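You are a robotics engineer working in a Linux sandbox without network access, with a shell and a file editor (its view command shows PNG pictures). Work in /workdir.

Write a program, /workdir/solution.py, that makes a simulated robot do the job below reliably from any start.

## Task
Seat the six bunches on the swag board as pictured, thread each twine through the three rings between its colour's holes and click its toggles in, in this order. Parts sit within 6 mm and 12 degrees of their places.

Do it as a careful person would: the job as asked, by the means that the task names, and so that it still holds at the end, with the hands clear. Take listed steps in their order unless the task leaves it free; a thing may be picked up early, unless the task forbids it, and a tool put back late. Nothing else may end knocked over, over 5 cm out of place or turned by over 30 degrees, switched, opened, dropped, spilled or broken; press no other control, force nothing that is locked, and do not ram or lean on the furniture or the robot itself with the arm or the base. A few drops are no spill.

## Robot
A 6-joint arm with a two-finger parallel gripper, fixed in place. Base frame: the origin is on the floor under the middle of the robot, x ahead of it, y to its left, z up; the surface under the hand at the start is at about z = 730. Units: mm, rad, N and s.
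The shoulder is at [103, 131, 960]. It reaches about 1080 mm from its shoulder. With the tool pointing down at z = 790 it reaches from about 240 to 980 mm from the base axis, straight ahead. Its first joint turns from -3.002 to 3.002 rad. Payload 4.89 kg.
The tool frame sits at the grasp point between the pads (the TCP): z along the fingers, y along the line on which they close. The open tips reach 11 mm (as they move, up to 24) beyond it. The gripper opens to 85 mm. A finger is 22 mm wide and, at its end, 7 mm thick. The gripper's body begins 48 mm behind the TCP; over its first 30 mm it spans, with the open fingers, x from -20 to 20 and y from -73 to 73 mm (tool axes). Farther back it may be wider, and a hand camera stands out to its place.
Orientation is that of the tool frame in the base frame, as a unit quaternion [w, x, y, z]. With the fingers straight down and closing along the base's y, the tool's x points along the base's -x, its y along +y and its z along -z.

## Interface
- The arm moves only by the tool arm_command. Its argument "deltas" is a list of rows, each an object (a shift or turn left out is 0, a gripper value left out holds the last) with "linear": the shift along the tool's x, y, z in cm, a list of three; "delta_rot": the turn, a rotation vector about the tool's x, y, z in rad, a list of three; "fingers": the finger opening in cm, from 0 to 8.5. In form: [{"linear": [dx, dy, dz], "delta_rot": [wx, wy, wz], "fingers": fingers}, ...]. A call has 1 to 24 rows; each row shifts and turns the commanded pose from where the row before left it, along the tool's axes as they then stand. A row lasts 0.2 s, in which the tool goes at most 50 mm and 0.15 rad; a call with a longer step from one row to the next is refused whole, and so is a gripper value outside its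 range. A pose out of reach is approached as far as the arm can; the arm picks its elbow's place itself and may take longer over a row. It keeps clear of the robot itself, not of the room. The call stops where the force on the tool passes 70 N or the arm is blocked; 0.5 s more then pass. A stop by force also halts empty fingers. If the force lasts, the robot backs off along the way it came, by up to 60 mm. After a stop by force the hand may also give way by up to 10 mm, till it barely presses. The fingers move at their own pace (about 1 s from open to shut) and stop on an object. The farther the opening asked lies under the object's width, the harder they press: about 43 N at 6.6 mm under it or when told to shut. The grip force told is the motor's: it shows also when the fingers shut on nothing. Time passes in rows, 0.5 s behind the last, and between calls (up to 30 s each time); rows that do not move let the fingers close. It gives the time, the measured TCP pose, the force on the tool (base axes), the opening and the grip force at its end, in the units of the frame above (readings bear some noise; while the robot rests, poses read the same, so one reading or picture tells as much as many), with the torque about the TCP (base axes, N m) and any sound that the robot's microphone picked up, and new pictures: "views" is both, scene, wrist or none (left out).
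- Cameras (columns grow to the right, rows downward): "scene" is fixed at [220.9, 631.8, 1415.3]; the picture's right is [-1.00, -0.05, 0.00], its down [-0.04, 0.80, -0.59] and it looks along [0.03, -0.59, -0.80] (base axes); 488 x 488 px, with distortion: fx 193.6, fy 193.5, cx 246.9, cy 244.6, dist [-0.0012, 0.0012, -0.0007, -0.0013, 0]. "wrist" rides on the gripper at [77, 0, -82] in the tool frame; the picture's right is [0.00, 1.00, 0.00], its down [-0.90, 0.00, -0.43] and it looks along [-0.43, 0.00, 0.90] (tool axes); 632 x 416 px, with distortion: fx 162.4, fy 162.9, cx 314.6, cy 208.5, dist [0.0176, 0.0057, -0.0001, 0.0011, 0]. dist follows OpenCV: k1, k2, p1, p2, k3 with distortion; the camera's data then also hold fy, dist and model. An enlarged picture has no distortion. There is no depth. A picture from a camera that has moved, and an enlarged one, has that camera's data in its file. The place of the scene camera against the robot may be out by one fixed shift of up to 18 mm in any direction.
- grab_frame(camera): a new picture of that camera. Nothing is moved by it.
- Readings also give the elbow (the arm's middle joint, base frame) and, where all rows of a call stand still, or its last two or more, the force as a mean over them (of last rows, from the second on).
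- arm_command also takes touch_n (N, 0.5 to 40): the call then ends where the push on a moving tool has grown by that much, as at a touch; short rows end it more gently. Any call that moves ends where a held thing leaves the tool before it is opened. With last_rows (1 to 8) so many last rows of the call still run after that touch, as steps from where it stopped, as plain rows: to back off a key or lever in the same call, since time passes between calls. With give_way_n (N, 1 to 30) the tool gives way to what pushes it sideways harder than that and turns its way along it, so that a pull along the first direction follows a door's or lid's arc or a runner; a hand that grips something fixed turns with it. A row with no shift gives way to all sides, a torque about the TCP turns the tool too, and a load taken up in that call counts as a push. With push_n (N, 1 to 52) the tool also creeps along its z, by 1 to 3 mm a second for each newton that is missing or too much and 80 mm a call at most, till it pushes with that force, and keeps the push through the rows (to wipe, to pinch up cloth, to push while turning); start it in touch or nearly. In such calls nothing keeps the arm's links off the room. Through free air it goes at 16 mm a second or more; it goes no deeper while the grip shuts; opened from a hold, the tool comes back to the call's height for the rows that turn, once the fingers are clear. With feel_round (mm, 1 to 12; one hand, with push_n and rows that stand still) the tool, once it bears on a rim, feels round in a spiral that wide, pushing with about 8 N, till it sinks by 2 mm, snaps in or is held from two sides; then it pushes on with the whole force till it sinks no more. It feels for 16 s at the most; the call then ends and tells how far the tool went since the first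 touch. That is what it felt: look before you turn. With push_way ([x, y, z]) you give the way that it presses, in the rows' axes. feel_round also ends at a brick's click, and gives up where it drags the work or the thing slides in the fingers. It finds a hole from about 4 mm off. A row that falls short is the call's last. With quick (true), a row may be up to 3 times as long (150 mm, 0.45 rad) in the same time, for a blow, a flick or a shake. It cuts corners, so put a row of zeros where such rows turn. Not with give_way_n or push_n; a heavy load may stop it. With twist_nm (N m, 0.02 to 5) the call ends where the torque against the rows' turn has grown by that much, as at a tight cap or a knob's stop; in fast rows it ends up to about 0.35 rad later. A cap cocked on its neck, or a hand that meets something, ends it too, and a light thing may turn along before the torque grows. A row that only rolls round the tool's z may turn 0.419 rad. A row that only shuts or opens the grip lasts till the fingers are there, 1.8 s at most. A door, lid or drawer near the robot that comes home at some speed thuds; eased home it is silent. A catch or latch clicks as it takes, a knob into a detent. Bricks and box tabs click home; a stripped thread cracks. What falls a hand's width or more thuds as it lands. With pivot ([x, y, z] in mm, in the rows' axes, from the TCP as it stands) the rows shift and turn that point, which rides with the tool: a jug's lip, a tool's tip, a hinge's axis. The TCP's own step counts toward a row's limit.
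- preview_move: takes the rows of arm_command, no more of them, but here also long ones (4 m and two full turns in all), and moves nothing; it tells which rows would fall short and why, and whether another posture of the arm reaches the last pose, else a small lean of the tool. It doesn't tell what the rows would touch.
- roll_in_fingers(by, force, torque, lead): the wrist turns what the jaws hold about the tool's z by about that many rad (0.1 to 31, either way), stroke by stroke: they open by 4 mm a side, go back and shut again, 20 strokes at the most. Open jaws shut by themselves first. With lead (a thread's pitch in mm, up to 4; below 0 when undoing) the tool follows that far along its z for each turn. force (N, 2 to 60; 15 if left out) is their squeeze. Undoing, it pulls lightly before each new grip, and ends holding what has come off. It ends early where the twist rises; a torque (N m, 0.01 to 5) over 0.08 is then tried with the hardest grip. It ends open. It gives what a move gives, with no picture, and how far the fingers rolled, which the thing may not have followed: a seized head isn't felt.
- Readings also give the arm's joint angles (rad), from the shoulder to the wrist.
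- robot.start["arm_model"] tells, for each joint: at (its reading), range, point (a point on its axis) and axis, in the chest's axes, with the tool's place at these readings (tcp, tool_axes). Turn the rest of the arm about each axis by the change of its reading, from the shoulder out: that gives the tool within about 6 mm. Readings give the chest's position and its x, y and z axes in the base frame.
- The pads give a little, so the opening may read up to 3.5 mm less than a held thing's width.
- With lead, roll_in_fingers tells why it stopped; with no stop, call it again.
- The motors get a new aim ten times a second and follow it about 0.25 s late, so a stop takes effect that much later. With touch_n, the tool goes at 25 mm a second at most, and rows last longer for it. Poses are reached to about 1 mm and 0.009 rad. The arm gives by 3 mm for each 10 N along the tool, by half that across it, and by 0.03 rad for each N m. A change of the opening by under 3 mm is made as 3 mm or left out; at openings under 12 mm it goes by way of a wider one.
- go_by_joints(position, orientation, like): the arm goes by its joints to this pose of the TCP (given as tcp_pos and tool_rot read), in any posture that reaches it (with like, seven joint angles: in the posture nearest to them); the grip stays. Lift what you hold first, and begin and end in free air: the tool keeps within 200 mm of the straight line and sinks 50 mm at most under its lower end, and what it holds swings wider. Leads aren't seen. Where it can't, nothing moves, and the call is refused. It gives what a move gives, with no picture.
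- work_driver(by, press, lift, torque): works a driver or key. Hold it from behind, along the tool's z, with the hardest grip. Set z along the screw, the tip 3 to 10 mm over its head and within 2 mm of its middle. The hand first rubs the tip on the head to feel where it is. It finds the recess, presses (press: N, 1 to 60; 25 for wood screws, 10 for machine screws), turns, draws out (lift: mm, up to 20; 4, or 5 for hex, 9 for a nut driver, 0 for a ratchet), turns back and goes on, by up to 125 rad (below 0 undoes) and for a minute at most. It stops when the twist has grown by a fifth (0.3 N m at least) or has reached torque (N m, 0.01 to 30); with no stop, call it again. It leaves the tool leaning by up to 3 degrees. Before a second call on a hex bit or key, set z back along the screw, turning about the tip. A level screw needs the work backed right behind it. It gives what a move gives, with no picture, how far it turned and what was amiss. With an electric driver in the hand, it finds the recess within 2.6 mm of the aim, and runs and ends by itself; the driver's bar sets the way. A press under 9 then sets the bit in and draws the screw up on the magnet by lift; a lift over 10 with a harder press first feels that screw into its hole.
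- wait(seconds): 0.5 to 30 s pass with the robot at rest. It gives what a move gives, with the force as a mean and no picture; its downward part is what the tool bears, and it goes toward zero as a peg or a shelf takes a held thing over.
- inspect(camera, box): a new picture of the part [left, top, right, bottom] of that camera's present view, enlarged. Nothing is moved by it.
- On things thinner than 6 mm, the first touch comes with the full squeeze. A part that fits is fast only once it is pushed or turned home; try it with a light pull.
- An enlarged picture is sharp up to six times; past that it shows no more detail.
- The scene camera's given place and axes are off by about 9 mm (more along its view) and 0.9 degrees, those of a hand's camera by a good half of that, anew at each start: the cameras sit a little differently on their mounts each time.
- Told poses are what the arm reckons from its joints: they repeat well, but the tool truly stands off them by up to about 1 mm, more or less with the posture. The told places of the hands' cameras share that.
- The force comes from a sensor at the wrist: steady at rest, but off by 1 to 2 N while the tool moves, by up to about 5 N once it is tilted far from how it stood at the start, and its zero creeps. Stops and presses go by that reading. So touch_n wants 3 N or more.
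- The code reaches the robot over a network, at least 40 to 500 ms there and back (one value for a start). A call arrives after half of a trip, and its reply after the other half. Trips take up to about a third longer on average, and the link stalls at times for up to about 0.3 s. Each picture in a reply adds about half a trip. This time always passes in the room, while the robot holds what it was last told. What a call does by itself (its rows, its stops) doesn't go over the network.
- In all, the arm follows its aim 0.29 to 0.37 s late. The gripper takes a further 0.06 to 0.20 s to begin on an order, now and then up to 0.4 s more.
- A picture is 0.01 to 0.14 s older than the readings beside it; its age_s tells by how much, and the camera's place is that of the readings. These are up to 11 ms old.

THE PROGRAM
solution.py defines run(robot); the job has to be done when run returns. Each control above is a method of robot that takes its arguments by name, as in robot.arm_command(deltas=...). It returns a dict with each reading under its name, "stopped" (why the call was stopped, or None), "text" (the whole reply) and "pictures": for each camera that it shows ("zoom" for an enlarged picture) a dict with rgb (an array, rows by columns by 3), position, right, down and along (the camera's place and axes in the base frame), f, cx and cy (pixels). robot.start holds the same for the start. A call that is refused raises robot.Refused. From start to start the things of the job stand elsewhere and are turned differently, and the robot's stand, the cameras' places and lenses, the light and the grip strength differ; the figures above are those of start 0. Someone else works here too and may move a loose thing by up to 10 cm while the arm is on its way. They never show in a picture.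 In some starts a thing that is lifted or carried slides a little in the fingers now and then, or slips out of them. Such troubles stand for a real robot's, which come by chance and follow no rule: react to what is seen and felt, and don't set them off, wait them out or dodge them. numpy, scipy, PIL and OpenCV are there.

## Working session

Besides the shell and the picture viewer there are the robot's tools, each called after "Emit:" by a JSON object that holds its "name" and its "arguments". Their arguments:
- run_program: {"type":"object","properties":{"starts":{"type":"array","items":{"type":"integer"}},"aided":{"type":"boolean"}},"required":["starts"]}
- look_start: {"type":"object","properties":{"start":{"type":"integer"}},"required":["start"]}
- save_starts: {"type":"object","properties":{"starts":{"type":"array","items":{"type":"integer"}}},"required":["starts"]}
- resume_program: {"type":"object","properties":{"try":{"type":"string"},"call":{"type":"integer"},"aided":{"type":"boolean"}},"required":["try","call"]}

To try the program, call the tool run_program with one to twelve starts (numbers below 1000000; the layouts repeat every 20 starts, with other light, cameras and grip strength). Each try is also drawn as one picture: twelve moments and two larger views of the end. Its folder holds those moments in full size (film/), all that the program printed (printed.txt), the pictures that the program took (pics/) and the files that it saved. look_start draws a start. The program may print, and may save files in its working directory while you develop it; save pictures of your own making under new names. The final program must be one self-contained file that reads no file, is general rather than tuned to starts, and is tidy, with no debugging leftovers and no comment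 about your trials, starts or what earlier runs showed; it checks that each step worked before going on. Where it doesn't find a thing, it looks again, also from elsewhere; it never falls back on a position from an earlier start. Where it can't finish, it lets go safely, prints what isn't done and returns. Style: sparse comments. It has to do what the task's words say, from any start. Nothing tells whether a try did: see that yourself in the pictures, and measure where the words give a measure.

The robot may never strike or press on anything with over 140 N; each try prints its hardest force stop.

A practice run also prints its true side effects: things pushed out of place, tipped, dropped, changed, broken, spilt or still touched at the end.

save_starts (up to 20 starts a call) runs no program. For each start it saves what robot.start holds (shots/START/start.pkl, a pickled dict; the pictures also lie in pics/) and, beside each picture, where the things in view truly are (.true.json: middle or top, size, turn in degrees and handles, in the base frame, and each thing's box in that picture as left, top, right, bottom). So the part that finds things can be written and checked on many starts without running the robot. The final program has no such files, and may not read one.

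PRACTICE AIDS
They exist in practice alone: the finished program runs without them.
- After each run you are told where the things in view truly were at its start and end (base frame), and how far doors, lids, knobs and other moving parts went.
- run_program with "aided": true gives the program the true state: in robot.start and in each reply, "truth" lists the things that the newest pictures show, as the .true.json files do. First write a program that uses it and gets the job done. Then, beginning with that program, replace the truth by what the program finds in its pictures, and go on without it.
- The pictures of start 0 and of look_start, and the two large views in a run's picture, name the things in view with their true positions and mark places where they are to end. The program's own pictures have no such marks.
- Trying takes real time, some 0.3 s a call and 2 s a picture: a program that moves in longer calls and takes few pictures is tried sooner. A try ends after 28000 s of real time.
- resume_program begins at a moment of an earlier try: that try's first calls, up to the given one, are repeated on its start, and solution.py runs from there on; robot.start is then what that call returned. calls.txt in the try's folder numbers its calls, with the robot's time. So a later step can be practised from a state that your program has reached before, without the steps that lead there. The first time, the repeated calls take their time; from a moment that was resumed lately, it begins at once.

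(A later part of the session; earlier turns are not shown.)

```bash
cd /workdir && md5sum solution.py && wc -l solution.py && ls runs | tail -15 && cat dev/final_sheet.py && cat dev/pick.py && cat dev/extra.py
```

```text
368eb3a98a5925a930994892fd292b5a  solution.py
1797 solution.py
075_start314
075_start315
075_start316
075_start317
076_start308
077_start150
077_start151
077_start152
077_start153
077_start154
077_start155
077_start156
077_start157
077_start158
077_start159
import sys,glob,cv2,numpy as np
# the last 26 pictures: 2 for each hole, then 3 for each ring
rows=[]
for d in sys.argv[1:]:
    fs=sorted(glob.glob(f'/workdir/runs/{d}/pics/*_zoom.png'),key=lambda f:int(f.split('/')[-1].split('_')[0]))[-26:]
    pick=[fs[i] for i in (0,2,4,6)]+[fs[8+3*k+1] for k in range(6)]
    ims=[]
    for f in pick:
        i=cv2.imread(f); h,w=i.shape[:2]; ims.append(cv2.resize(i[:,(w-h)//2:(w+h)//2],(190,190),interpolation=cv2.INTER_AREA))
    r=np.hstack(ims); cv2.putText(r,d[-3:],(3,16),0,0.6,(0,255,255),2,cv2.LINE_AA); rows.append(r)
cv2.imwrite('/workdir/pics/a.png',np.vstack(rows))
import sys,glob,cv2,numpy as np
rows=[]
for a in sys.argv[1:]:
    s,lo,hi=map(int,a.split(':'))
    d=glob.glob(f'/workdir/runs/05[0-9]_start{s}')[0]
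    fs=[f for f in sorted(glob.glob(d+'/pics/*_zoom.png'),key=lambda f:int(f.split('/')[-1].split('_')[0])) if lo<=int(f.split('/')[-1].split('_')[0])<=hi]
    ims=[]
    for f in fs[:10]:
        i=cv2.imread(f); h,w=i.shape[:2]; i=cv2.resize(i[:,(w-h)//2:(w+h)//2],(180,180),interpolation=cv2.INTER_AREA); cv2.putText(i,f'{s}/'+f.split('/')[-1][:3],(3,14),0,0.45,(0,255,255),1,cv2.LINE_AA); ims.append(i)
    rows.append(np.hstack(ims+[np.zeros_like(ims[0])]*(10-len(ims))))
cv2.imwrite('/workdir/pics/a.png',np.vstack(rows))
import sys,glob,json,difflib,numpy as np
B={100:(509,-261,45),101:(580,-403,45),102:(403,-368,45),103:(495,-25,90),104:(580,-332,45),105:(474,-368,45),106:(509,-332,45),107:(474,-368,45),108:(545,-438,45),109:(580,-403,45),
110:(495,125,90),111:(403,-368,45),112:(545,-367,45),113:(438,-332,45),114:(439,-403,45),115:(580,-403,45),116:(545,-297,45),117:(509,-332,45),118:(509,-332,45),119:(474,-297,45)}
def seq(s):
    d=glob.glob(f'/workdir/runs/05[01]_start{s}')[0]; x,y,a=B[s]; a=np.radians(a); R=np.array([[np.cos(a),-np.sin(a)],[np.sin(a),np.cos(a)]]); out=[]
    for f in sorted(glob.glob(d+'/pics/*_zoom.json'),key=lambda f:int(f.split('/')[-1].split('_')[0])):
        j=json.load(open(f)); import PIL.Image as I; w,h=I.open(f[:-4]+'png').size
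        r=np.array(j['along'])+np.array(j['right'])*(w/2-j['cx'])/j['f']+np.array(j['down'])*(h/2-j['cy'])/j['f']
        p=np.array(j['position']); p=p+r*(756-p[2])/r[2]
        out.append((int(f.split('/')[-1].split('_')[0]),(p[:2]-(x,y))@R))
    return out
if __name__=='__main__':
    base=seq(101)
    for s in B:
        q=seq(s); n,m=len(base),len(q)
        D=np.zeros((n+1,m+1)); D[0]=np.arange(m+1); D[:,0]=np.arange(n+1)
        c=lambda i,j: 0.02*np.linalg.norm(base[i][1]-q[j][1]) if np.linalg.norm(base[i][1]-q[j][1])<35 else 1.9
        for i in range(n):
            for j in range(m): D[i+1,j+1]=min(D[i,j]+c(i,j),D[i,j+1]+1,D[i+1,j]+1)
        i,j,ex=n,m,[]
        while i and j:
            if abs(D[i,j]-D[i-1,j-1]-c(i-1,j-1))<1e-9: i-=1;j-=1
            elif abs(D[i,j]-D[i,j-1]-1)<1e-9: j-=1; ex.append(j)
            else: i-=1
        ex=ex[::-1]; print(s,m-n,' '.join(f'{q[j][0]}({q[j][1][0]:.0f},{q[j][1][1]:.0f})' for j in ex if j>62),'| early',sum(j<=62 for j in ex))
```

```bash
cd /workdir && python3 dev/final_sheet.py 077_start150 077_start151 077_start152 077_start153 077_start154 && cp pics/a.png pics/a1.png && python3 dev/final_sheet.py 077_start155 077_start156 077_start157 077_start158 077_start159 && cp pics/a.png pics/a2.png; ls runs/077_start152; cat runs/077_start152/printed.txt
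```

```text
calls.txt
film
film.png
pics
printed.txt
solution.py
Done: six bunches seated, two twines threaded, four toggles in.
```

View /workdir/pics/a1.png

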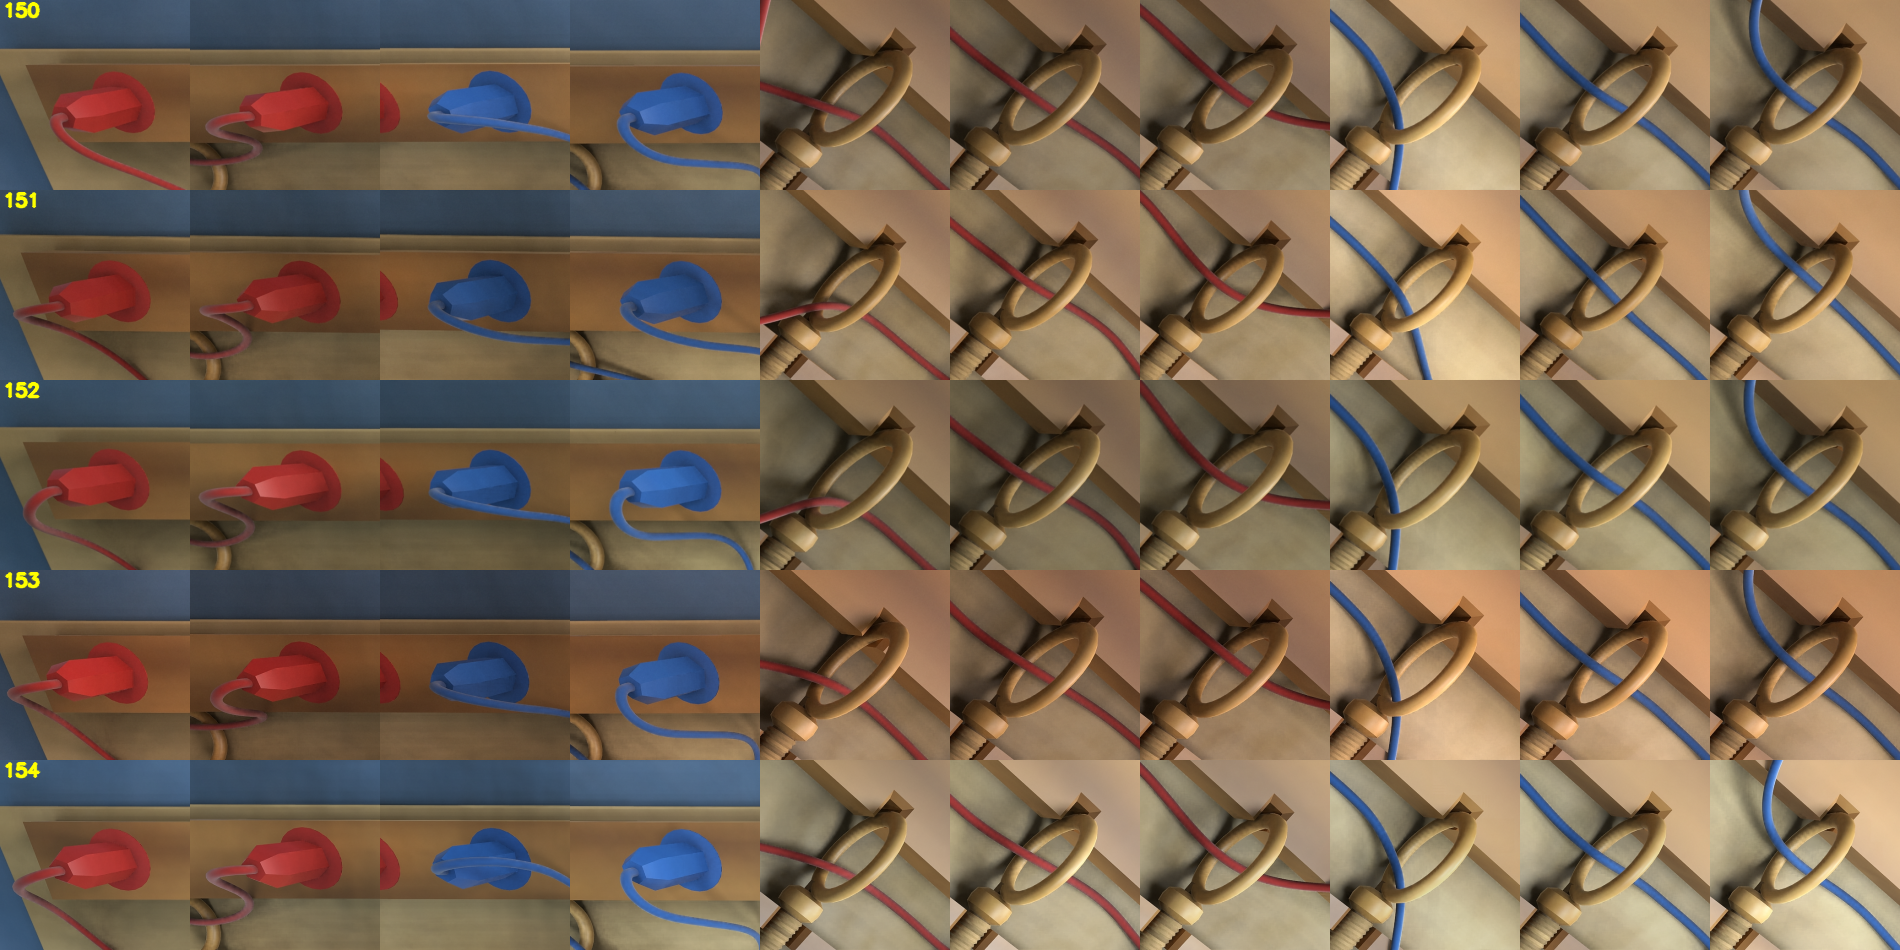

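View /workdir/pics/a2.png

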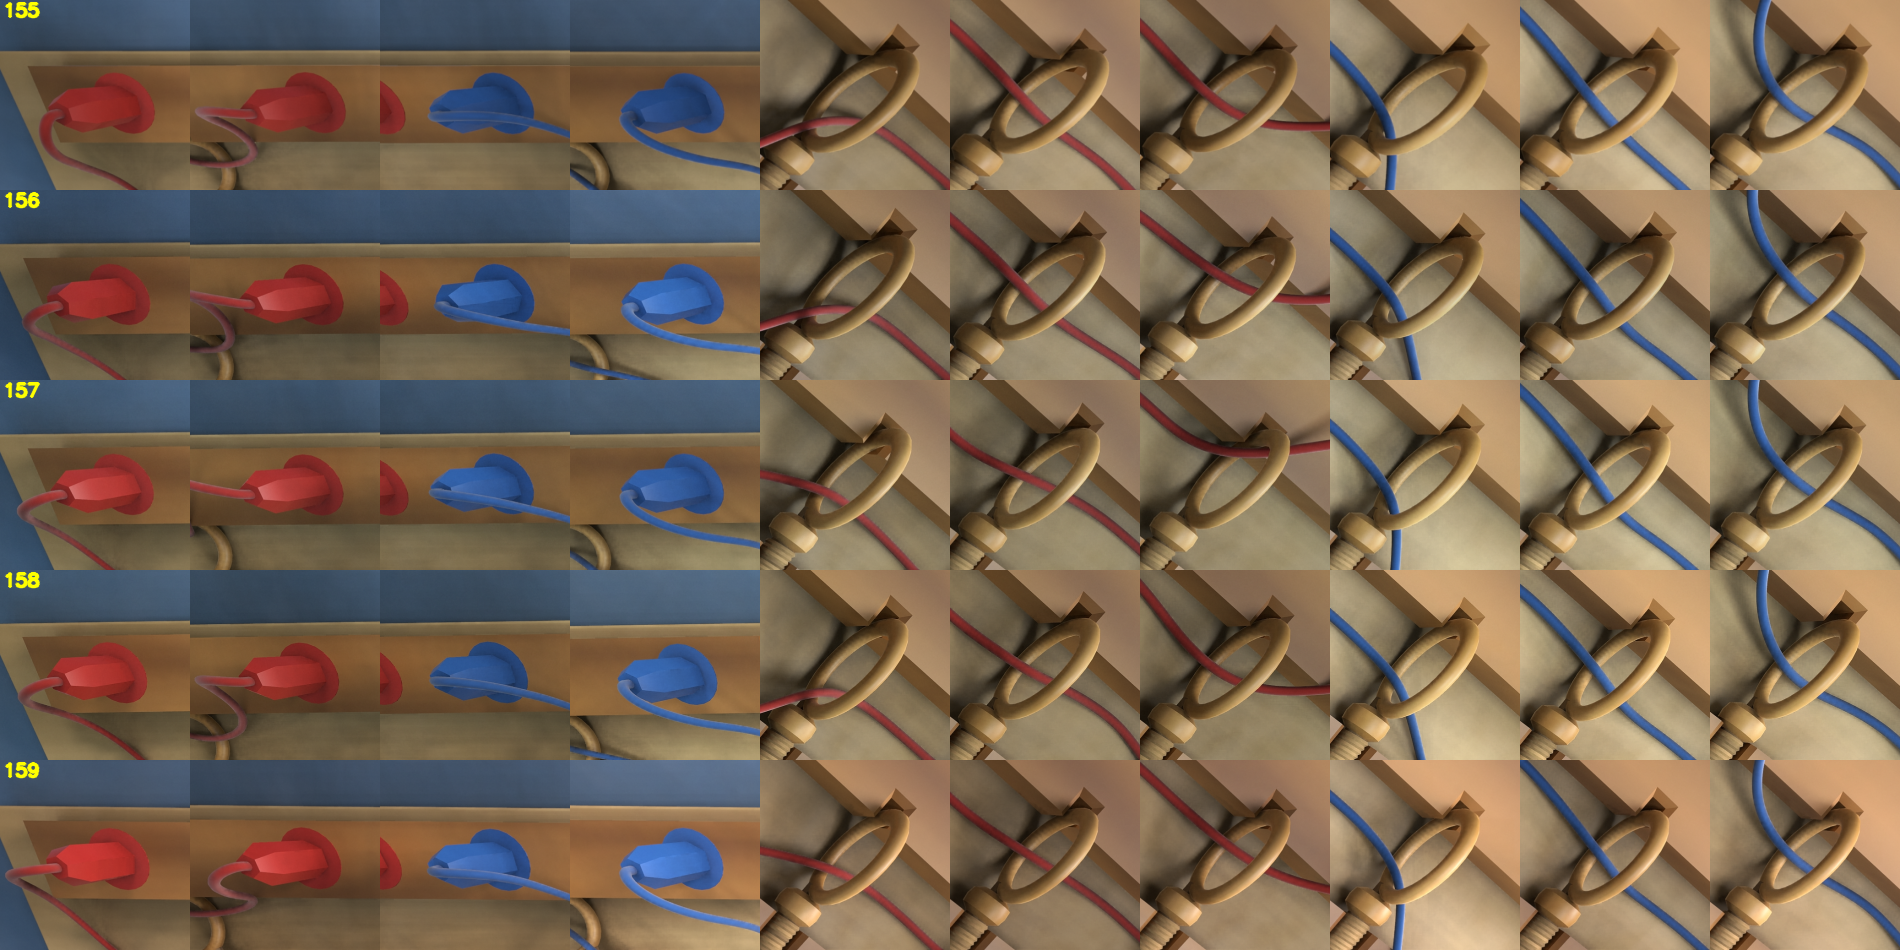

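```bash
cd /workdir && head -30 runs/077_start152/calls.txt; for s in 150 151 152 153 154 155 156 157 158 159; do echo $s $(wc -l < runs/077_start$s/calls.txt) $(ls runs/077_start$s/pics/*_zoom.png | wc -l) $(grep -ci -E "thud|left|leaves" runs/077_start$s/calls.txt); done
```

```text
1 4.0 s arm_command
2 4.2 s inspect
3 4.4 s inspect
4 6.1 s arm_command
5 6.3 s inspect
6 9.2 s arm_command
7 9.3 s inspect
8 13.2 s arm_command
9 13.3 s inspect
10 17.2 s arm_command
11 17.4 s inspect
12 21.4 s arm_command
13 21.5 s inspect
14 25.4 s arm_command
15 25.5 s inspect
16 29.9 s arm_command
17 30.1 s inspect
18 33.3 s arm_command
19 33.5 s inspect
20 37.5 s arm_command
21 37.7 s inspect
22 40.1 s arm_command
23 40.2 s inspect
24 42.4 s arm_command
25 42.6 s inspect
26 45.1 s arm_command
27 45.2 s inspect
28 47.4 s arm_command
29 49.2 s arm_command
30 51.0 s arm_command
150 615 192 0
151 620 192 0
152 666 204 0
153 635 196 0
154 616 192 0
155 613 192 0
156 634 196 0
157 616 192 0
158 645 199 0
159 637 198 0
```

```bash
cd /workdir && sed -n 1,620p solution.py
```

```text
"""Seat six bunches on the swag board, thread both twines and click their toggles in.

Work is done in the board's frame, in mm: u along the board toward the blue end,
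v toward the rail with the holes, z up from the board's face.
"""
from collections import Counter
from functools import cached_property, partial
from itertools import product

import cv2
import numpy as np
from scipy import ndimage
from scipy.optimize import least_squares
from scipy.spatial.transform import Rotation

BOARD_HALF = (410.0, 180.0)
BOARD_THICKNESS = 11.0
TABLE_HEIGHT = 730.0
RAIL_TOP = 16.0
RAIL_EDGE = 141.4
# Boxes as (u0, u1, v0, v1, top): the rail with the holes, the rail with the notches.
RAILS = ((-380.0, 380.0, RAIL_EDGE, 174.0, RAIL_TOP), (-320.0, 320.0, 90.0, 100.0, 13.0))
HOLE_V = 158.0
HOLES = (("red", -345.0), ("red", -28.0), ("blue", 28.0), ("blue", 345.0))
DISC_RADIUS = 12.4
SLOTS = (-275.0, -185.0, -95.0, 95.0, 185.0, 275.0)
SEAT_V = 128.0
RING_RADIUS, RING_TUBE, RING_HEIGHT = 15.5, 2.6, 18.2

TIP = 24.0
FINGER_HALF_WIDTH, FINGER_THICKNESS = 11.0, 7.0
CAMERA_IN_TOOL = np.array([77.0, 0.0, -82.0])
UP = np.array([0.0, 0.0, 1.0])
SIX_WAYS = np.vstack([np.eye(3), -np.eye(3)])


class Failed(Exception):
    pass


def vec(*values):
    return np.array(values, float)


def unit(v):
    return v / np.linalg.norm(v)


def turn(rotvec):
    return cv2.Rodrigues(np.asarray(rotvec, float))[0]


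def rotvec_of(matrix):
    return Rotation.from_matrix(matrix).as_rotvec()


def rot_x(angle):
    return turn((angle, 0, 0))


def rot_y(angle):
    return turn((0, angle, 0))


def rot_z(angle):
    return turn((0, 0, angle))


def wrap(angle):
    return (angle + np.pi) % (2 * np.pi) - np.pi


def heading(direction):
    return float(np.arctan2(direction[1], direction[0]))


def level(yaw):
    return vec(np.cos(yaw), np.sin(yaw), 0)


def pointing_down(yaw, tilt=0.0, roll=0.0):
    """Tool axes with the camera's side toward yaw; a positive tilt swings the tips to that side."""
    return rot_z(yaw) @ np.diag([1.0, -1.0, -1.0]) @ rot_x(roll) @ rot_y(tilt)


class Frame:
    """A level frame within the robot's base frame."""

    def __init__(self, origin=(0, 0, 0), yaw=0.0):
        self.origin, self.yaw, self.axes = np.array(origin, float), yaw, rot_z(yaw)

    def from_base(self, points):
        return (np.asarray(points, float) - self.origin) @ self.axes

    def to_base(self, points):
        return np.asarray(points, float) @ self.axes.T + self.origin


class View:
    """A picture with its camera's pose in a frame, corrected by the camera's mounting error."""

    def __init__(self, picture, frame, mount=np.zeros(6), hand=()):
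        self.picture, self.rgb, self.hand = picture, picture["rgb"], hand
        told = np.array([picture["right"], picture["down"], picture["along"]], float).T
        left, _, right = np.linalg.svd(told)
        told = left @ right
        self.eye = frame.from_base(picture["position"] + told @ mount[:3])
        self.axes = frame.axes.T @ told @ turn(mount[3:])
        self.f = picture["f"]
        self.centre = vec(picture["cx"], picture["cy"])
        self.dist = picture.get("dist")

    def project(self, points):
        local = (np.asarray(points, float) - self.eye) @ self.axes
        flat = local[..., :2] / np.maximum(local[..., 2:], 1e-3)
        if self.dist is not None:
            r2 = np.minimum((flat ** 2).sum(-1, keepdims=True), 9.0)
            flat = flat * (1 + self.dist[0] * r2 + self.dist[1] * r2 ** 2)
        return self.centre + self.f * flat

    def rays(self, pixels):
        flat = (np.asarray(pixels, float) - self.centre) / self.f
        return np.concatenate([flat, np.ones_like(flat[..., :1])], -1) @ self.axes.T

    def on_level(self, pixels, z):
        rays = self.rays(pixels)
        return self.eye + rays * (z - self.eye[2]) / rays[..., 2:]

    def shows(self, pixels, margin=1):
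        height, width = self.rgb.shape[:2]
        x, y = pixels[..., 0], pixels[..., 1]
        return (x >= margin) & (y >= margin) & (x < width - 1 - margin) & (y < height - 1 - margin)

    def scale_at(self, point):
        """Pixels to the millimetre."""
        return self.f / max((point - self.eye) @ self.axes[:, 2], 1.0)

    @cached_property
    def logs(self):
        return np.log(cv2.GaussianBlur(self.rgb.astype(np.float32), (0, 0), 0.9) + 6)

    def tones_against_wood(self, undo_glare):
        """Brightness, red over green and blue over green, as logarithms relative to the board's wood."""
        red, green, blue = np.moveaxis(self.logs, -1, 0)
        tones = np.dstack([green, red - green, blue - green])
        pixels = self.project(level_grid((-400, -175), (400, 135), 4, 0))
        seen = self.sample(tones, pixels)[self.shows(pixels) & (self.sample(self.free, pixels) > 0.5)]
        # Sunlit wood saturates the picture's red; only its blue still tells how bright it is.
        glaring = undo_glare & (seen[:, 0] + seen[:, 1] > np.log(250))
        wood = (seen[:, 2] < -0.12) & (seen[:, 1] > 0) & (seen[:, 1] < 0.33) & ~glaring
        usual = np.median(seen[wood], 0) if wood.sum() > 50 else vec(5.1, 0.15, -0.32)
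        if glaring.sum() > 50:
            usual[0] = np.median((seen[:, 0] + seen[:, 2])[wood | glaring]) - usual[2]
        return tones - np.float32(usual)

    @cached_property
    def tones(self):
        return self.tones_against_wood(undo_glare=False)

    @cached_property
    def leaf_tones(self):
        """Leaves are darker than the wood and do not saturate along with it."""
        return self.tones_against_wood(undo_glare=True)

    @cached_property
    def free(self):
        """1 where the hand does not hide the scene."""
        return 1 - self.covered_by(self.hand)

    def covered_by(self, solids):
        mask = np.zeros(self.rgb.shape[:2], np.uint8)
        for corners in solids:
            cv2.fillConvexPoly(mask, cv2.convexHull(np.int32(np.round(np.clip(self.project(corners), -9999, 9999)))), 1)
        return np.float32(mask)

    @cached_property
    def edges(self):
        """Thin edges as (cos, sin) of twice their normal's angle, weighted by how distinct they are."""
        red, green, blue = np.moveaxis(cv2.GaussianBlur(self.logs, (0, 0), 0.8), -1, 0)
        layers = np.dstack([0.3 * red + 0.5 * green + 0.2 * blue, 2 * (red - green), 1.5 * (green - blue)])
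        dx, dy = cv2.Sobel(layers, -1, 1, 0) / 8, cv2.Sobel(layers, -1, 0, 1) / 8
        xx, yy, xy = (dx * dx).sum(-1), (dy * dy).sum(-1), (dx * dy).sum(-1)
        size, angle = np.sqrt(xx + yy), 0.5 * np.arctan2(2 * xy, xx - yy)
        pixels = np.stack(np.meshgrid(np.arange(size.shape[1]), np.arange(size.shape[0])), -1)
        across = np.stack([np.cos(angle), np.sin(angle)], -1)
        crest = (size >= self.sample(size, pixels + across)) & (size >= self.sample(size, pixels - across))
        weight = crest * size ** 2 / (size ** 2 + (1.5 * np.median(size) + 0.006) ** 2)
        weight *= cv2.erode(self.free, np.ones((5, 5)))
        return np.float32(np.dstack([weight * np.cos(2 * angle), weight * np.sin(2 * angle)]))

    def sample(self, image, pixels):
        flat = np.clip(pixels.reshape(-1, 2), -9, 9999).astype(np.float32)
        padded = np.pad(flat, ((0, -len(flat) % 1024), (0, 0))).reshape(-1, 1024, 2)
        values = cv2.remap(image, padded, None, cv2.INTER_LINEAR, borderMode=cv2.BORDER_REPLICATE)
        return values.reshape(-1, *image.shape[2:])[:len(flat)].reshape(pixels.shape[:-1] + image.shape[2:])


def floor_under(points):
    """The height of the board's face or, beside it, of the table."""
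    return np.where((np.abs(points[..., :2]) < BOARD_HALF).all(-1), 0.0, -BOARD_THICKNESS)


def box_corners(xs, ys, zs):
    return vec(*[(x, y, z) for x in xs for y in ys for z in zs])


def level_grid(low, high, cell, z):
    x, y = np.meshgrid(np.arange(low[0], high[0], cell), np.arange(low[1], high[1], cell))
    return np.stack([x, y, np.full_like(x, z, dtype=float)], -1)


# ---------------------------------------------------------------- finding the board

def board_guesses(views):
    """Likely frames of the board: a pale wooden oblong with the blue table all round it."""
    cell, reach = 10.0, 1300.0
    z = TABLE_HEIGHT + BOARD_THICKNESS
    grid = level_grid((-reach, -reach), (reach, reach), cell, z)
    inside, around = np.zeros((2,) + grid.shape[:2], np.float32)
    for view in views:
        pixels = view.project(grid)
        red, green, blue = np.moveaxis(view.sample(view.logs, pixels), -1, 0)
        seen = view.shows(pixels) & (np.maximum(red, blue) > np.log(55))
        wood = (red - blue > 0.2) & (red - green < 0.3)
        table = (blue - red > 0.25) & (blue - green > 0.12)
        inside += seen * (wood - 2.0 * table - 0.2 * ~wood)
        around += seen * (table - 1.0 * wood - 0.3 * ~table)
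    window = level_grid((-550, -550), (551, 551), cell, 0)
    guesses = []
    for yaw in np.radians(np.arange(0, 180, 3)):
        beyond = (np.abs((window @ rot_z(yaw))[..., :2]) - BOARD_HALF).max(-1)
        score = (cv2.filter2D(inside, -1, np.float32(beyond < 0), borderType=cv2.BORDER_CONSTANT)
                 + cv2.filter2D(around, -1, np.float32((beyond > 5) & (beyond < 75)), borderType=cv2.BORDER_CONSTANT))
        score[np.linalg.norm(grid[..., :2], axis=-1) > 950] = -np.inf
        best = np.unravel_index(score.argmax(), score.shape)
        facing = yaw if grid[best] @ rot_z(yaw)[:, 1] < 0 else yaw + np.pi
        guesses.append((score[best], Frame(grid[best], wrap(facing))))
    distinct = []
    for _, frame in sorted(guesses, key=lambda guess: -guess[0]):
        if all(np.linalg.norm(frame.origin - other.origin) > 150 or abs(wrap(frame.yaw - other.yaw)) > 0.4
               for other in distinct):
            distinct.append(frame)
    return distinct[:3]


def dye(view, colour):
    """How strongly each pixel leans to a twine's colour; wood lies well under zero."""
    red, green, blue = np.moveaxis(view.logs, -1, 0)
    if colour == "blue":
        return blue - 0.5 * (red + green) - 0.12
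    return red + 0.9 * blue - 1.9 * green - 0.36


def find_discs(view, colour):
    """The coloured discs round the holes, each as (middle, pixels on its rim)."""
    strength = dye(view, colour)
    outlines, _ = cv2.findContours(np.uint8(strength > 0), cv2.RETR_LIST, cv2.CHAIN_APPROX_NONE)
    angles = np.linspace(0, 2 * np.pi, 48, endpoint=False)
    spokes = np.stack([np.cos(angles), np.sin(angles), 0 * angles], -1)
    radii = np.linspace(DISC_RADIUS - 3.5, DISC_RADIUS + 3.0, 40)
    discs = []
    for outline in outlines:
        pixels = outline[:, 0].astype(float)
        if len(pixels) < 16 or not view.shows(pixels).all():
            continue
        rim = view.on_level(pixels, RAIL_TOP)
        middle = (rim.min(0) + rim.max(0)) / 2
        spread = np.linalg.norm(rim - middle, axis=1)
        if abs(spread.mean() - DISC_RADIUS) > 2.5 or spread.std() > 1.3:
            continue
        profile = view.sample(strength, view.project(middle + spokes[:, None] * radii[:, None]))
        inner, outer = profile[:, :5].mean(1, keepdims=True), profile[:, -4:].mean(1, keepdims=True)
        share = np.clip((profile - outer) / np.maximum(inner - outer, 1e-3), 0, 1).mean(1)
        edge = middle + spokes * (radii[0] + share * (radii[-1] - radii[0]))[:, None]
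        discs.append((middle, view.project(edge)))
    return discs


def hole_place(index):
    return vec(HOLES[index][1], HOLE_V, RAIL_TOP)


def frame_from_discs(views, frame):
    """The board's frame from three or more of its four discs, or None."""
    found = {colour: [middle for view in views for middle, _ in find_discs(view, colour)]
             for colour in ("red", "blue")}
    best = (2, 0.0, None)
    for first, second in ((0, 2), (0, 3), (1, 3)):
        for red in found["red"]:
            for blue in found["blue"]:
                span = HOLES[second][1] - HOLES[first][1]
                misfit = abs(np.linalg.norm(blue - red) / span - 1)
                if misfit > 0.07:
                    continue
                along = (blue - red) / span
                middle = red - along * HOLES[first][1]
                count = sum(any(np.linalg.norm(middle + along * u - other) < 14 for other in found[colour])
                            for colour, u in HOLES)
                if (count, -misfit) > best[:2]:
                    yaw = heading(along)
                    origin = middle - rot_z(yaw) @ vec(0, HOLE_V, RAIL_TOP)
                    best = (count, -misfit, Frame(frame.to_base(origin), frame.yaw + yaw))
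    return best[2]


def calibrate(sightings, frame):
    """The board's frame and the camera's mounting error that best explain (picture, hole, rim) sightings."""
    def unpack(x):
        return Frame(frame.origin + x[6:9], frame.yaw + x[9]), x[:6]

    def misfits(x):
        trial, mount = unpack(x)
        rims = [np.linalg.norm(View(picture, trial, mount).on_level(rim, RAIL_TOP) - hole_place(hole), axis=1)
                for picture, hole, rim in sightings]
        return np.concatenate([np.concatenate(rims) - x[10], x[:3] / 20, x[3:6] * 5])

    fit = least_squares(misfits, np.r_[np.zeros(10), DISC_RADIUS], loss="soft_l1", f_scale=0.4,
                        x_scale=[1, 1, 1, 0.01, 0.01, 0.01, 1, 1, 1, 0.01, 1])
    return (*unpack(fit.x), float(np.median(np.abs(fit.fun))))


# ---------------------------------------------------------------- seeing the bunches

# The tones of the leaves, in the pictured order from the red end, and those of other things.
LEAVES = {"teal": (-0.3, -0.62, 0.21), "white": (-0.1, -0.17, 0.2), "red": (-1.3, 0.9, 0.2),
          "green": (-0.25, -0.42, -0.26), "purple": (-0.7, 0.2, 0.85), "black": (-0.8, -0.29, 0.25)}
BACKGROUNDS = ((-0.1, 0.0, 0.0), (-0.7, 0.0, 0.0), (-0.35, 0.22, -0.1), (-0.45, -0.38, 0.5), (-0.3, -0.7, 0.85))
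LEAF_OFFSET = vec(-88.0, 0.0, -6.0)
STEM_OFFSET = vec(-39.0, 0.0, -8.7)
RING_CIRCLE = vec(*[(RING_RADIUS * np.cos(a), 0, RING_RADIUS * np.sin(a)) for a in np.radians(np.arange(0, 360, 8))])


def spin(roll, pitch, yaw):
    """Axes for arrays of angles; x heads toward yaw and rises by pitch."""
    return Rotation.from_euler("xyz", np.stack([roll, -pitch, yaw], -1)).as_matrix()


class Part:
    """A rigid thing: place is (u, v, z, roll, pitch, yaw), and its x axis leads to the ring or the pin."""

    def __init__(self, place, score=0.0):
        self.place, self.score = np.array(place, float), score
        self.middle, self.axes = self.place[:3], spin(*self.place[3:])
        self.roll, self.pitch, self.yaw = self.place[3:]
        self.axis = self.axes[:, 0]

    def at(self, points):
        return self.middle + np.asarray(points, float) @ self.axes.T


def search(score, starts, spread, rounds, count=160):
    """Climb to the best of score(places) by sampling ever more closely round the best places so far."""
    random = np.random.default_rng(0)
    places = np.atleast_2d(starts)
    for shrink in np.geomspace(1, 0.12, rounds):
        drawn = places[random.integers(len(places), size=count)]
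        drawn = drawn + shrink * spread * random.normal(size=drawn.shape) * (random.random(drawn.shape) < 0.6)
        pool = np.vstack([places, places.mean(0), drawn])
        scores = score(pool)
        order = np.argsort(-scores)[:8]
        places = pool[order]
    return places[0], float(scores[order[0]])


def bunch_tubes():
    """Ring, collar and stem as tube sections (middle, direction, radius), about the ring's middle."""
    tubes = [(RING_RADIUS * vec(np.cos(a), 0, np.sin(a)), vec(-np.sin(a), 0, np.cos(a)), RING_TUBE)
             for a in np.radians(np.arange(-165, 166, 10))]
    tubes += [(vec(x, 0, -8.7), vec(1, 0, 0), 8.6) for x in np.linspace(-23.8, -19.4, 5)]
    tubes += [(vec(x, 0, -8.7), vec(1, 0, 0), 5.9) for x in np.linspace(-53, -31, 14)]
    tubes += [(vec(x, 7.4 * np.sin(a), 7.4 * np.cos(a) - 8.7), vec(0, np.cos(a), -np.sin(a)), 0.0)
              for x in (-26.4, -17.2) for a in np.radians((-50, -30, 30, 50))]
    return [np.array(column) for column in zip(*tubes)]


BUNCH_TUBES = bunch_tubes()


def bunch_outline(view, places):
    """Pixels on the outline of a bunch at each of the places, and the outline's directions."""
    middles, directions, radii = BUNCH_TUBES
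    axes = spin(*places[:, 3:].T).transpose(0, 2, 1)
    middles, directions = places[:, None, :3] + middles @ axes, directions @ axes
    aside = np.cross(directions, middles - view.eye)
    aside *= radii[:, None] / np.linalg.norm(aside, axis=-1, keepdims=True)
    runs = view.project(middles + directions) - view.project(middles)
    return view.project(np.hstack([middles + aside, middles - aside])), np.hstack([runs, runs])


def edge_match(views, near, blur):
    """A score for places of a bunch: how well its outline lies on edges, blurred by that many mm."""
    fields = []
    for view in views:
        sigma = max(blur * view.scale_at(near), 0.8)
        fields.append(cv2.GaussianBlur(view.edges, (0, 0), sigma) * sigma * 2.5)

    def score(places):
        total = 0
        for view, field in zip(views, fields):
            pixels, runs = bunch_outline(view, places)
            found = view.sample(field, pixels) * view.shows(pixels)[..., None]
            x, y = runs[..., 0], runs[..., 1]
            agree = (found[..., 0] * (y * y - x * x) - found[..., 1] * 2 * x * y) / (x * x + y * y + 1e-6)
            total = total + np.clip(agree, -0.3, 1.0).mean(1)
        lowest = places[:, 2] - RING_RADIUS * np.abs(np.cos(places[:, 3])) - RING_TUBE
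        return total / len(views) - 0.03 * np.maximum(floor_under(places) - 3 - lowest, 0)
    return score


def fit_bunch(views, guess, reach=4.0, level=False):
    """Refine a bunch's place; level keeps its height and lean as they are."""
    place, loose = guess.place, vec(1, 1, 0, 0, 0, 1) if level else vec(1, 1, 0.7, 2.0, 0.7, 1)
    for blur in [blur for blur in (3.0, 1.4, 0.6) if blur < reach]:
        spread = min(reach, 2.2 * blur) * vec(1, 1, 1, 0.025, 0.025, 0.025) * loose
        place, score = search(edge_match(views, guess.middle, blur), place, spread, 7)
    ring = Part(place).at(RING_CIRCLE)
    tone = np.vstack([view.sample(view.tones, view.project(ring)) for view in views])
    wooden = np.mean(tone[:, 1] - tone[:, 2] > 0.1)
    return Part(place, score * min(0.4 + 1.2 * wooden, 1))


def level_bunch_round(view, leaves):
    """The likeliest place of a bunch that lies level with its leaves at that spot."""
    yaws, back, aside = np.meshgrid(np.radians(np.arange(-180, 180, 3)), np.arange(70, 108, 3.0),
                                    np.arange(-9, 10, 3.0), indexing="ij")
    zero = 0 * yaws
    places = np.stack([leaves[0] + back * np.cos(yaws) - aside * np.sin(yaws),
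                       leaves[1] + back * np.sin(yaws) + aside * np.cos(yaws),
                       zero + RING_HEIGHT, zero, zero, yaws], -1).reshape(len(yaws), -1, 6)
    score = edge_match([view], leaves, 1.4)
    scores = np.array([score(row) for row in places])
    best = scores.max(1)
    peaks = np.nonzero(best == ndimage.maximum_filter1d(best, 7, mode="wrap"))[0]
    fits = [fit_bunch([view], Part(places[i, scores[i].argmax()]), 2.5, level=True)
            for i in peaks[np.argsort(-best[peaks])[:3]]]
    return max(fits, key=lambda part: part.score)


def leaning_bunch_round(views, leaves, others):
    """The likeliest place of a bunch that has fallen anyhow with its leaves at that spot, the others apart."""
    drawn = np.random.default_rng(0).uniform((-1.7, -0.45, -np.pi, 72, -12, 6, 0), (1.7, 0.6, np.pi, 106, 12, 6, 28),
                                             (80000, 7))
    middles = leaves + drawn[:, 6:] * UP + (spin(*drawn[:, :3].T) @ drawn[:, 3:6, None])[..., 0]
    places = np.c_[middles, drawn[:, :3]][(middles[:, 2] > floor_under(middles)) & (middles[:, 2] < 70)]
    scores = np.concatenate(list(map(edge_match(views, leaves, 3.0), np.array_split(places, 60))))
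    fits = []
    for _ in range(12):
        place = places[scores.argmax()]
        scores[(np.linalg.norm(places[:, :3] - place[:3], axis=1) < 9) & (np.abs(places[:, 3] - place[3]) < 0.6)] = -1
        fits.append(fit_bunch(views, Part(place), 6.0))
    return max(fits, key=lambda part: part.score - any(np.linalg.norm(part.middle - other.middle) < 12
                                                       for other in others))


def leaf_kinds(tone):
    """For each tone relative to the board: its index in LEAVES, or a higher one."""
    kinds = vec(*LEAVES.values(), *BACKGROUNDS)
    return (((tone[..., None, :] - kinds) * vec(0.22, 1, 1)) ** 2).sum(-1).argmin(-1)


def find_leaves(views, name, low=(-520, -290), high=(520, 200)):
    """Spots where leaves of that colour lie, best first, each as (share of a disc they fill, spot)."""
    cell = 2.0
    grid = level_grid(low, high, cell, RING_HEIGHT + LEAF_OFFSET[2])
    votes, seen = np.zeros((2,) + grid.shape[:2], np.float32)
    for view in views:
        pixels = view.project(grid)
        shown = view.shows(pixels) * view.sample(view.free, pixels)
        tone = view.sample(view.leaf_tones, pixels)
        light = np.float32(tone[..., 0])
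        rough = cv2.GaussianBlur(np.abs(light - cv2.medianBlur(light, 5)), (0, 0), 2)
        votes += shown * (leaf_kinds(tone) == list(LEAVES).index(name)) * np.clip(rough / 0.03 - 0.3, 0, 1)
        seen += shown
    filled = cv2.GaussianBlur(votes / np.maximum(seen, 1), (0, 0), 15 / cell)
    peaks = (filled == ndimage.maximum_filter(filled, 25)) & (filled > 0.16)
    return sorted(zip(filled[peaks], grid[peaks]), key=lambda peak: -peak[0])


# ---------------------------------------------------------------- seeing the toggles

# Along a toggle's axis: where the twine enters, where the taper ends, the face, the end of the pin.
REAR, SHOULDER, FACE, PIN_END = -16.0, -9.7, 14.6, 25.0
TOGGLE_FLAT, TOGGLE_RIDGE, PIN_RADIUS = 6.5, 7.5, 3.0


def prism(*sections):
    return vec(*[(x, radius * np.sin(a), radius * np.cos(a)) for x, radius in sections
                 for a in np.radians(np.arange(0, 360, 60))])


TOGGLE_BODY = prism((REAR, 4.0), (SHOULDER, TOGGLE_RIDGE), (FACE, TOGGLE_RIDGE))
TOGGLE_PIN = prism((FACE, 3.2), (PIN_END, 3.2))
COMPASS = vec(*[(np.cos(a), np.sin(a)) for a in np.radians(np.arange(0, 360, 12))])


def ring_solids(rings, tube):
    solids = []
    for ring in rings:
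        middles = ring.at([RING_RADIUS * vec(np.cos(a), 0, np.sin(a)) for a in np.radians(np.arange(0, 361, 20))])
        ball = tube * np.vstack([SIX_WAYS, box_corners(*[(-0.58, 0.58)] * 3)])
        solids += [np.vstack([a + ball, b + ball]) for a, b in zip(middles, middles[1:])]
    return solids


def twine_colour(view, colour):
    """From -1 to 1: whether each pixel has the twine's colour and is not the table."""
    _, redness, blueness = np.moveaxis(view.tones, -1, 0)
    if colour == "red":
        lead = redness + 0.9 * blueness - 0.36
        # Full sun saturates the picture's red: red things turn pink, and white tells little.
        lead = np.where(view.logs[..., 0] > np.log(250), np.maximum(lead, np.minimum(blueness - 0.3, -0.13)),
                        np.minimum(lead, 0.6 * redness - blueness + 0.1))
    else:
        pixels = np.stack(np.meshgrid(*[np.arange(size) for size in view.rgb.shape[1::-1]]), -1)
        outside = (np.abs(view.on_level(pixels, 0)[..., :2]) > vec(*BOARD_HALF) - 2).any(-1)
        table = blueness[outside & (blueness > 0.3) & (blueness < 0.65)]
        bluer = 2.5 * (blueness - (np.median(table) if len(table) > 500 else 0.5) - 0.1)
        lead = np.minimum(np.where(outside, bluer, blueness - 0.5 * redness - 0.48), 0.05 - redness)
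    return np.clip(lead / 0.1, 0, 1) + np.clip((lead + 0.1) / 0.08, -1, 0)


def toggle_evidence(view, colour, rings=(), twin=None):
    """Like twine_colour, but neutral on the discs, on a twin toggle and where a ring or the hand may hide a toggle."""
    evidence = twine_colour(view, colour)
    circle = (DISC_RADIUS + 1.2) * np.c_[COMPASS, np.zeros(len(COMPASS))]
    solids = [hole_place(i) + circle for i, hole in enumerate(HOLES) if hole[0] == colour]
    solids += [twin.at(1.1 * TOGGLE_BODY)] if twin else []
    alike = view.covered_by([solid for solid in solids if view.shows(view.project(solid.mean(0)), -150)])
    near = [ring for ring in rings if view.shows(view.project(ring.middle), -150)]
    hidden = np.maximum(view.covered_by(ring_solids(near, RING_TUBE + 1.0)), 1 - view.free)
    return np.float32(np.where(evidence > 0, evidence * (1 - alike), evidence * (1 - hidden)))


def outline_of(view, places, corners):
    """The outline of a convex solid at each of the places, as columns and rows."""
    pixels = view.project(places[:, None, :3] + corners @ spin(*places[:, 3:].T).transpose(0, 2, 1))
    outline = np.take_along_axis(pixels, (pixels @ COMPASS.T).argmax(1)[..., None], 1)
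    return outline[:, None, :, 0], outline[:, None, :, 1]


def spans(x, y, rows):
    """From which column to which each of the rows runs within an outline."""
    share = (rows[..., None] - y) / (np.roll(y, -1, -1) - y + 1e-9)
    crossings, crosses = x + share * (np.roll(x, -1, -1) - x), (share >= 0) & (share <= 1)
    return np.where(crosses, crossings, 1e4).min(-1), np.where(crosses, crossings, -1e4).max(-1)


def silhouette_sum(view, running_sum, places, corners):
    """The sum of an image over a solid less what the pin hides, from the image's running sum along its rows."""
    x, y = outline_of(view, places, corners)
    top, height = y.min(-1), np.ptp(y, axis=-1)
    rows = top + height * (np.arange(40) + 0.5) / 40
    left, right = spans(x, y, rows)
    pin_left, pin_right = spans(*outline_of(view, places, TOGGLE_PIN), rows)
    facing = ((view.eye - places[:, :3]) * spin(*places[:, 3:].T)[..., 0]).sum(1, keepdims=True) > FACE
    pin_left = np.clip(pin_left, left, right)
    pin_right = np.where(facing & (corners is TOGGLE_BODY), np.clip(pin_right, pin_left, right), pin_left)
    ends = np.stack([left, pin_left, pin_right, right]) - 0.5
    sums = view.sample(running_sum, np.stack([ends, np.broadcast_to(rows, ends.shape)], -1))
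    return (sums[1] - sums[0] + sums[3] - sums[2]).mean(1) * height[:, 0]


class ToggleMatch:
    """A score for places of a toggle: the area of its colour that it covers less that of other colours."""

    def __init__(self, views, evidence, near):
        self.views, self.near = views, near
        images = [evidence(view) for view in views]
        for image in images:
            image[[0, -1]] = 0
        self.sums = [np.cumsum(image, 1) for image in images]
        self.coloured = [np.cumsum(np.maximum(image, 0), 1) for image in images]
        self.plain = [np.cumsum(np.minimum(image, 0), 1) for image in images]

    def area(self, images, places, corners=TOGGLE_BODY):
        return np.array([silhouette_sum(view, image, places, corners) / view.scale_at(self.near) ** 2
                         for view, image in zip(self.views, images)])

    def __call__(self, places):
        lowest = places[:, 2] + np.minimum(SHOULDER * np.sin(places[:, 4]), FACE * np.sin(places[:, 4]))
        sunk = np.maximum(floor_under(places) + 6.0 * np.cos(places[:, 4]) - lowest, 0)
        return self.area(self.sums, places).mean(0) - 30 * sunk

    def quality(self, place):
        """Near 1 if every view shows the toggle's colour all over the toggle."""
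        places = np.array([place])
        coloured, plain = self.area(self.coloured, places), self.area(self.plain, places)
        return float(((coloured + plain) / np.maximum(coloured - plain, 150)).min())

    def sense(self, place):
        """Above 0 if the twine leaves the toggle at its rear, below 0 if at its pin."""
        places = np.array([place])
        twine, pin = prism((REAR - 1, 2.5), (REAR - 7, 3.5)), prism((FACE + 3, 2.5), (FACE + 9, 3.5))
        return float((self.area(self.coloured, places, twine) - self.area(self.coloured, places, pin)).mean())


def fit_toggle(match, start, reach=4.0):
    spread = vec(1, 1, 1, 0.04, 0.06, 0.06)
    place, _ = search(match, start, reach * spread, 8, 80)
    rolled = [search(match, (*place[:3], roll, *place[4:]), spread, 6, 60) for roll in (-0.35, 0, 0.35)]
    place, _ = search(match, max(rolled, key=lambda fit: fit[1])[0], 0.7 * spread * vec(1, 1, 1, 4, 1, 1), 9, 80)
    return Part(place, match.quality(place))


def toggle_spots(view, evidence, z):
    """Where a view shows patches of a toggle's colour which are too thick for twine, on the board or near it."""
    thickness = cv2.distanceTransform(np.uint8(evidence(view) > 0.3), cv2.DIST_L2, 5)
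    rows, columns = np.nonzero(thickness > 1.5)
    spots = view.on_level(np.c_[columns, rows], z)
    radii = thickness[rows, columns] * ((spots - view.eye) @ view.axes[:, 2]) / view.f
    outside = (np.abs(spots[:, :2]) - BOARD_HALF).max(1)
    ranks = (radii + 100 * (outside < 0)) * (radii > 3.0) * (outside < 70)
    found = []
    while ranks.any() and len(found) < 12:
        around = np.linalg.norm(spots - spots[ranks.argmax()], axis=1) < 22
        found.append(np.average(spots[around], axis=0, weights=radii[around] ** 3))
        spots, radii, ranks = spots[~around], radii[~around], ranks[~around]
    return found
```

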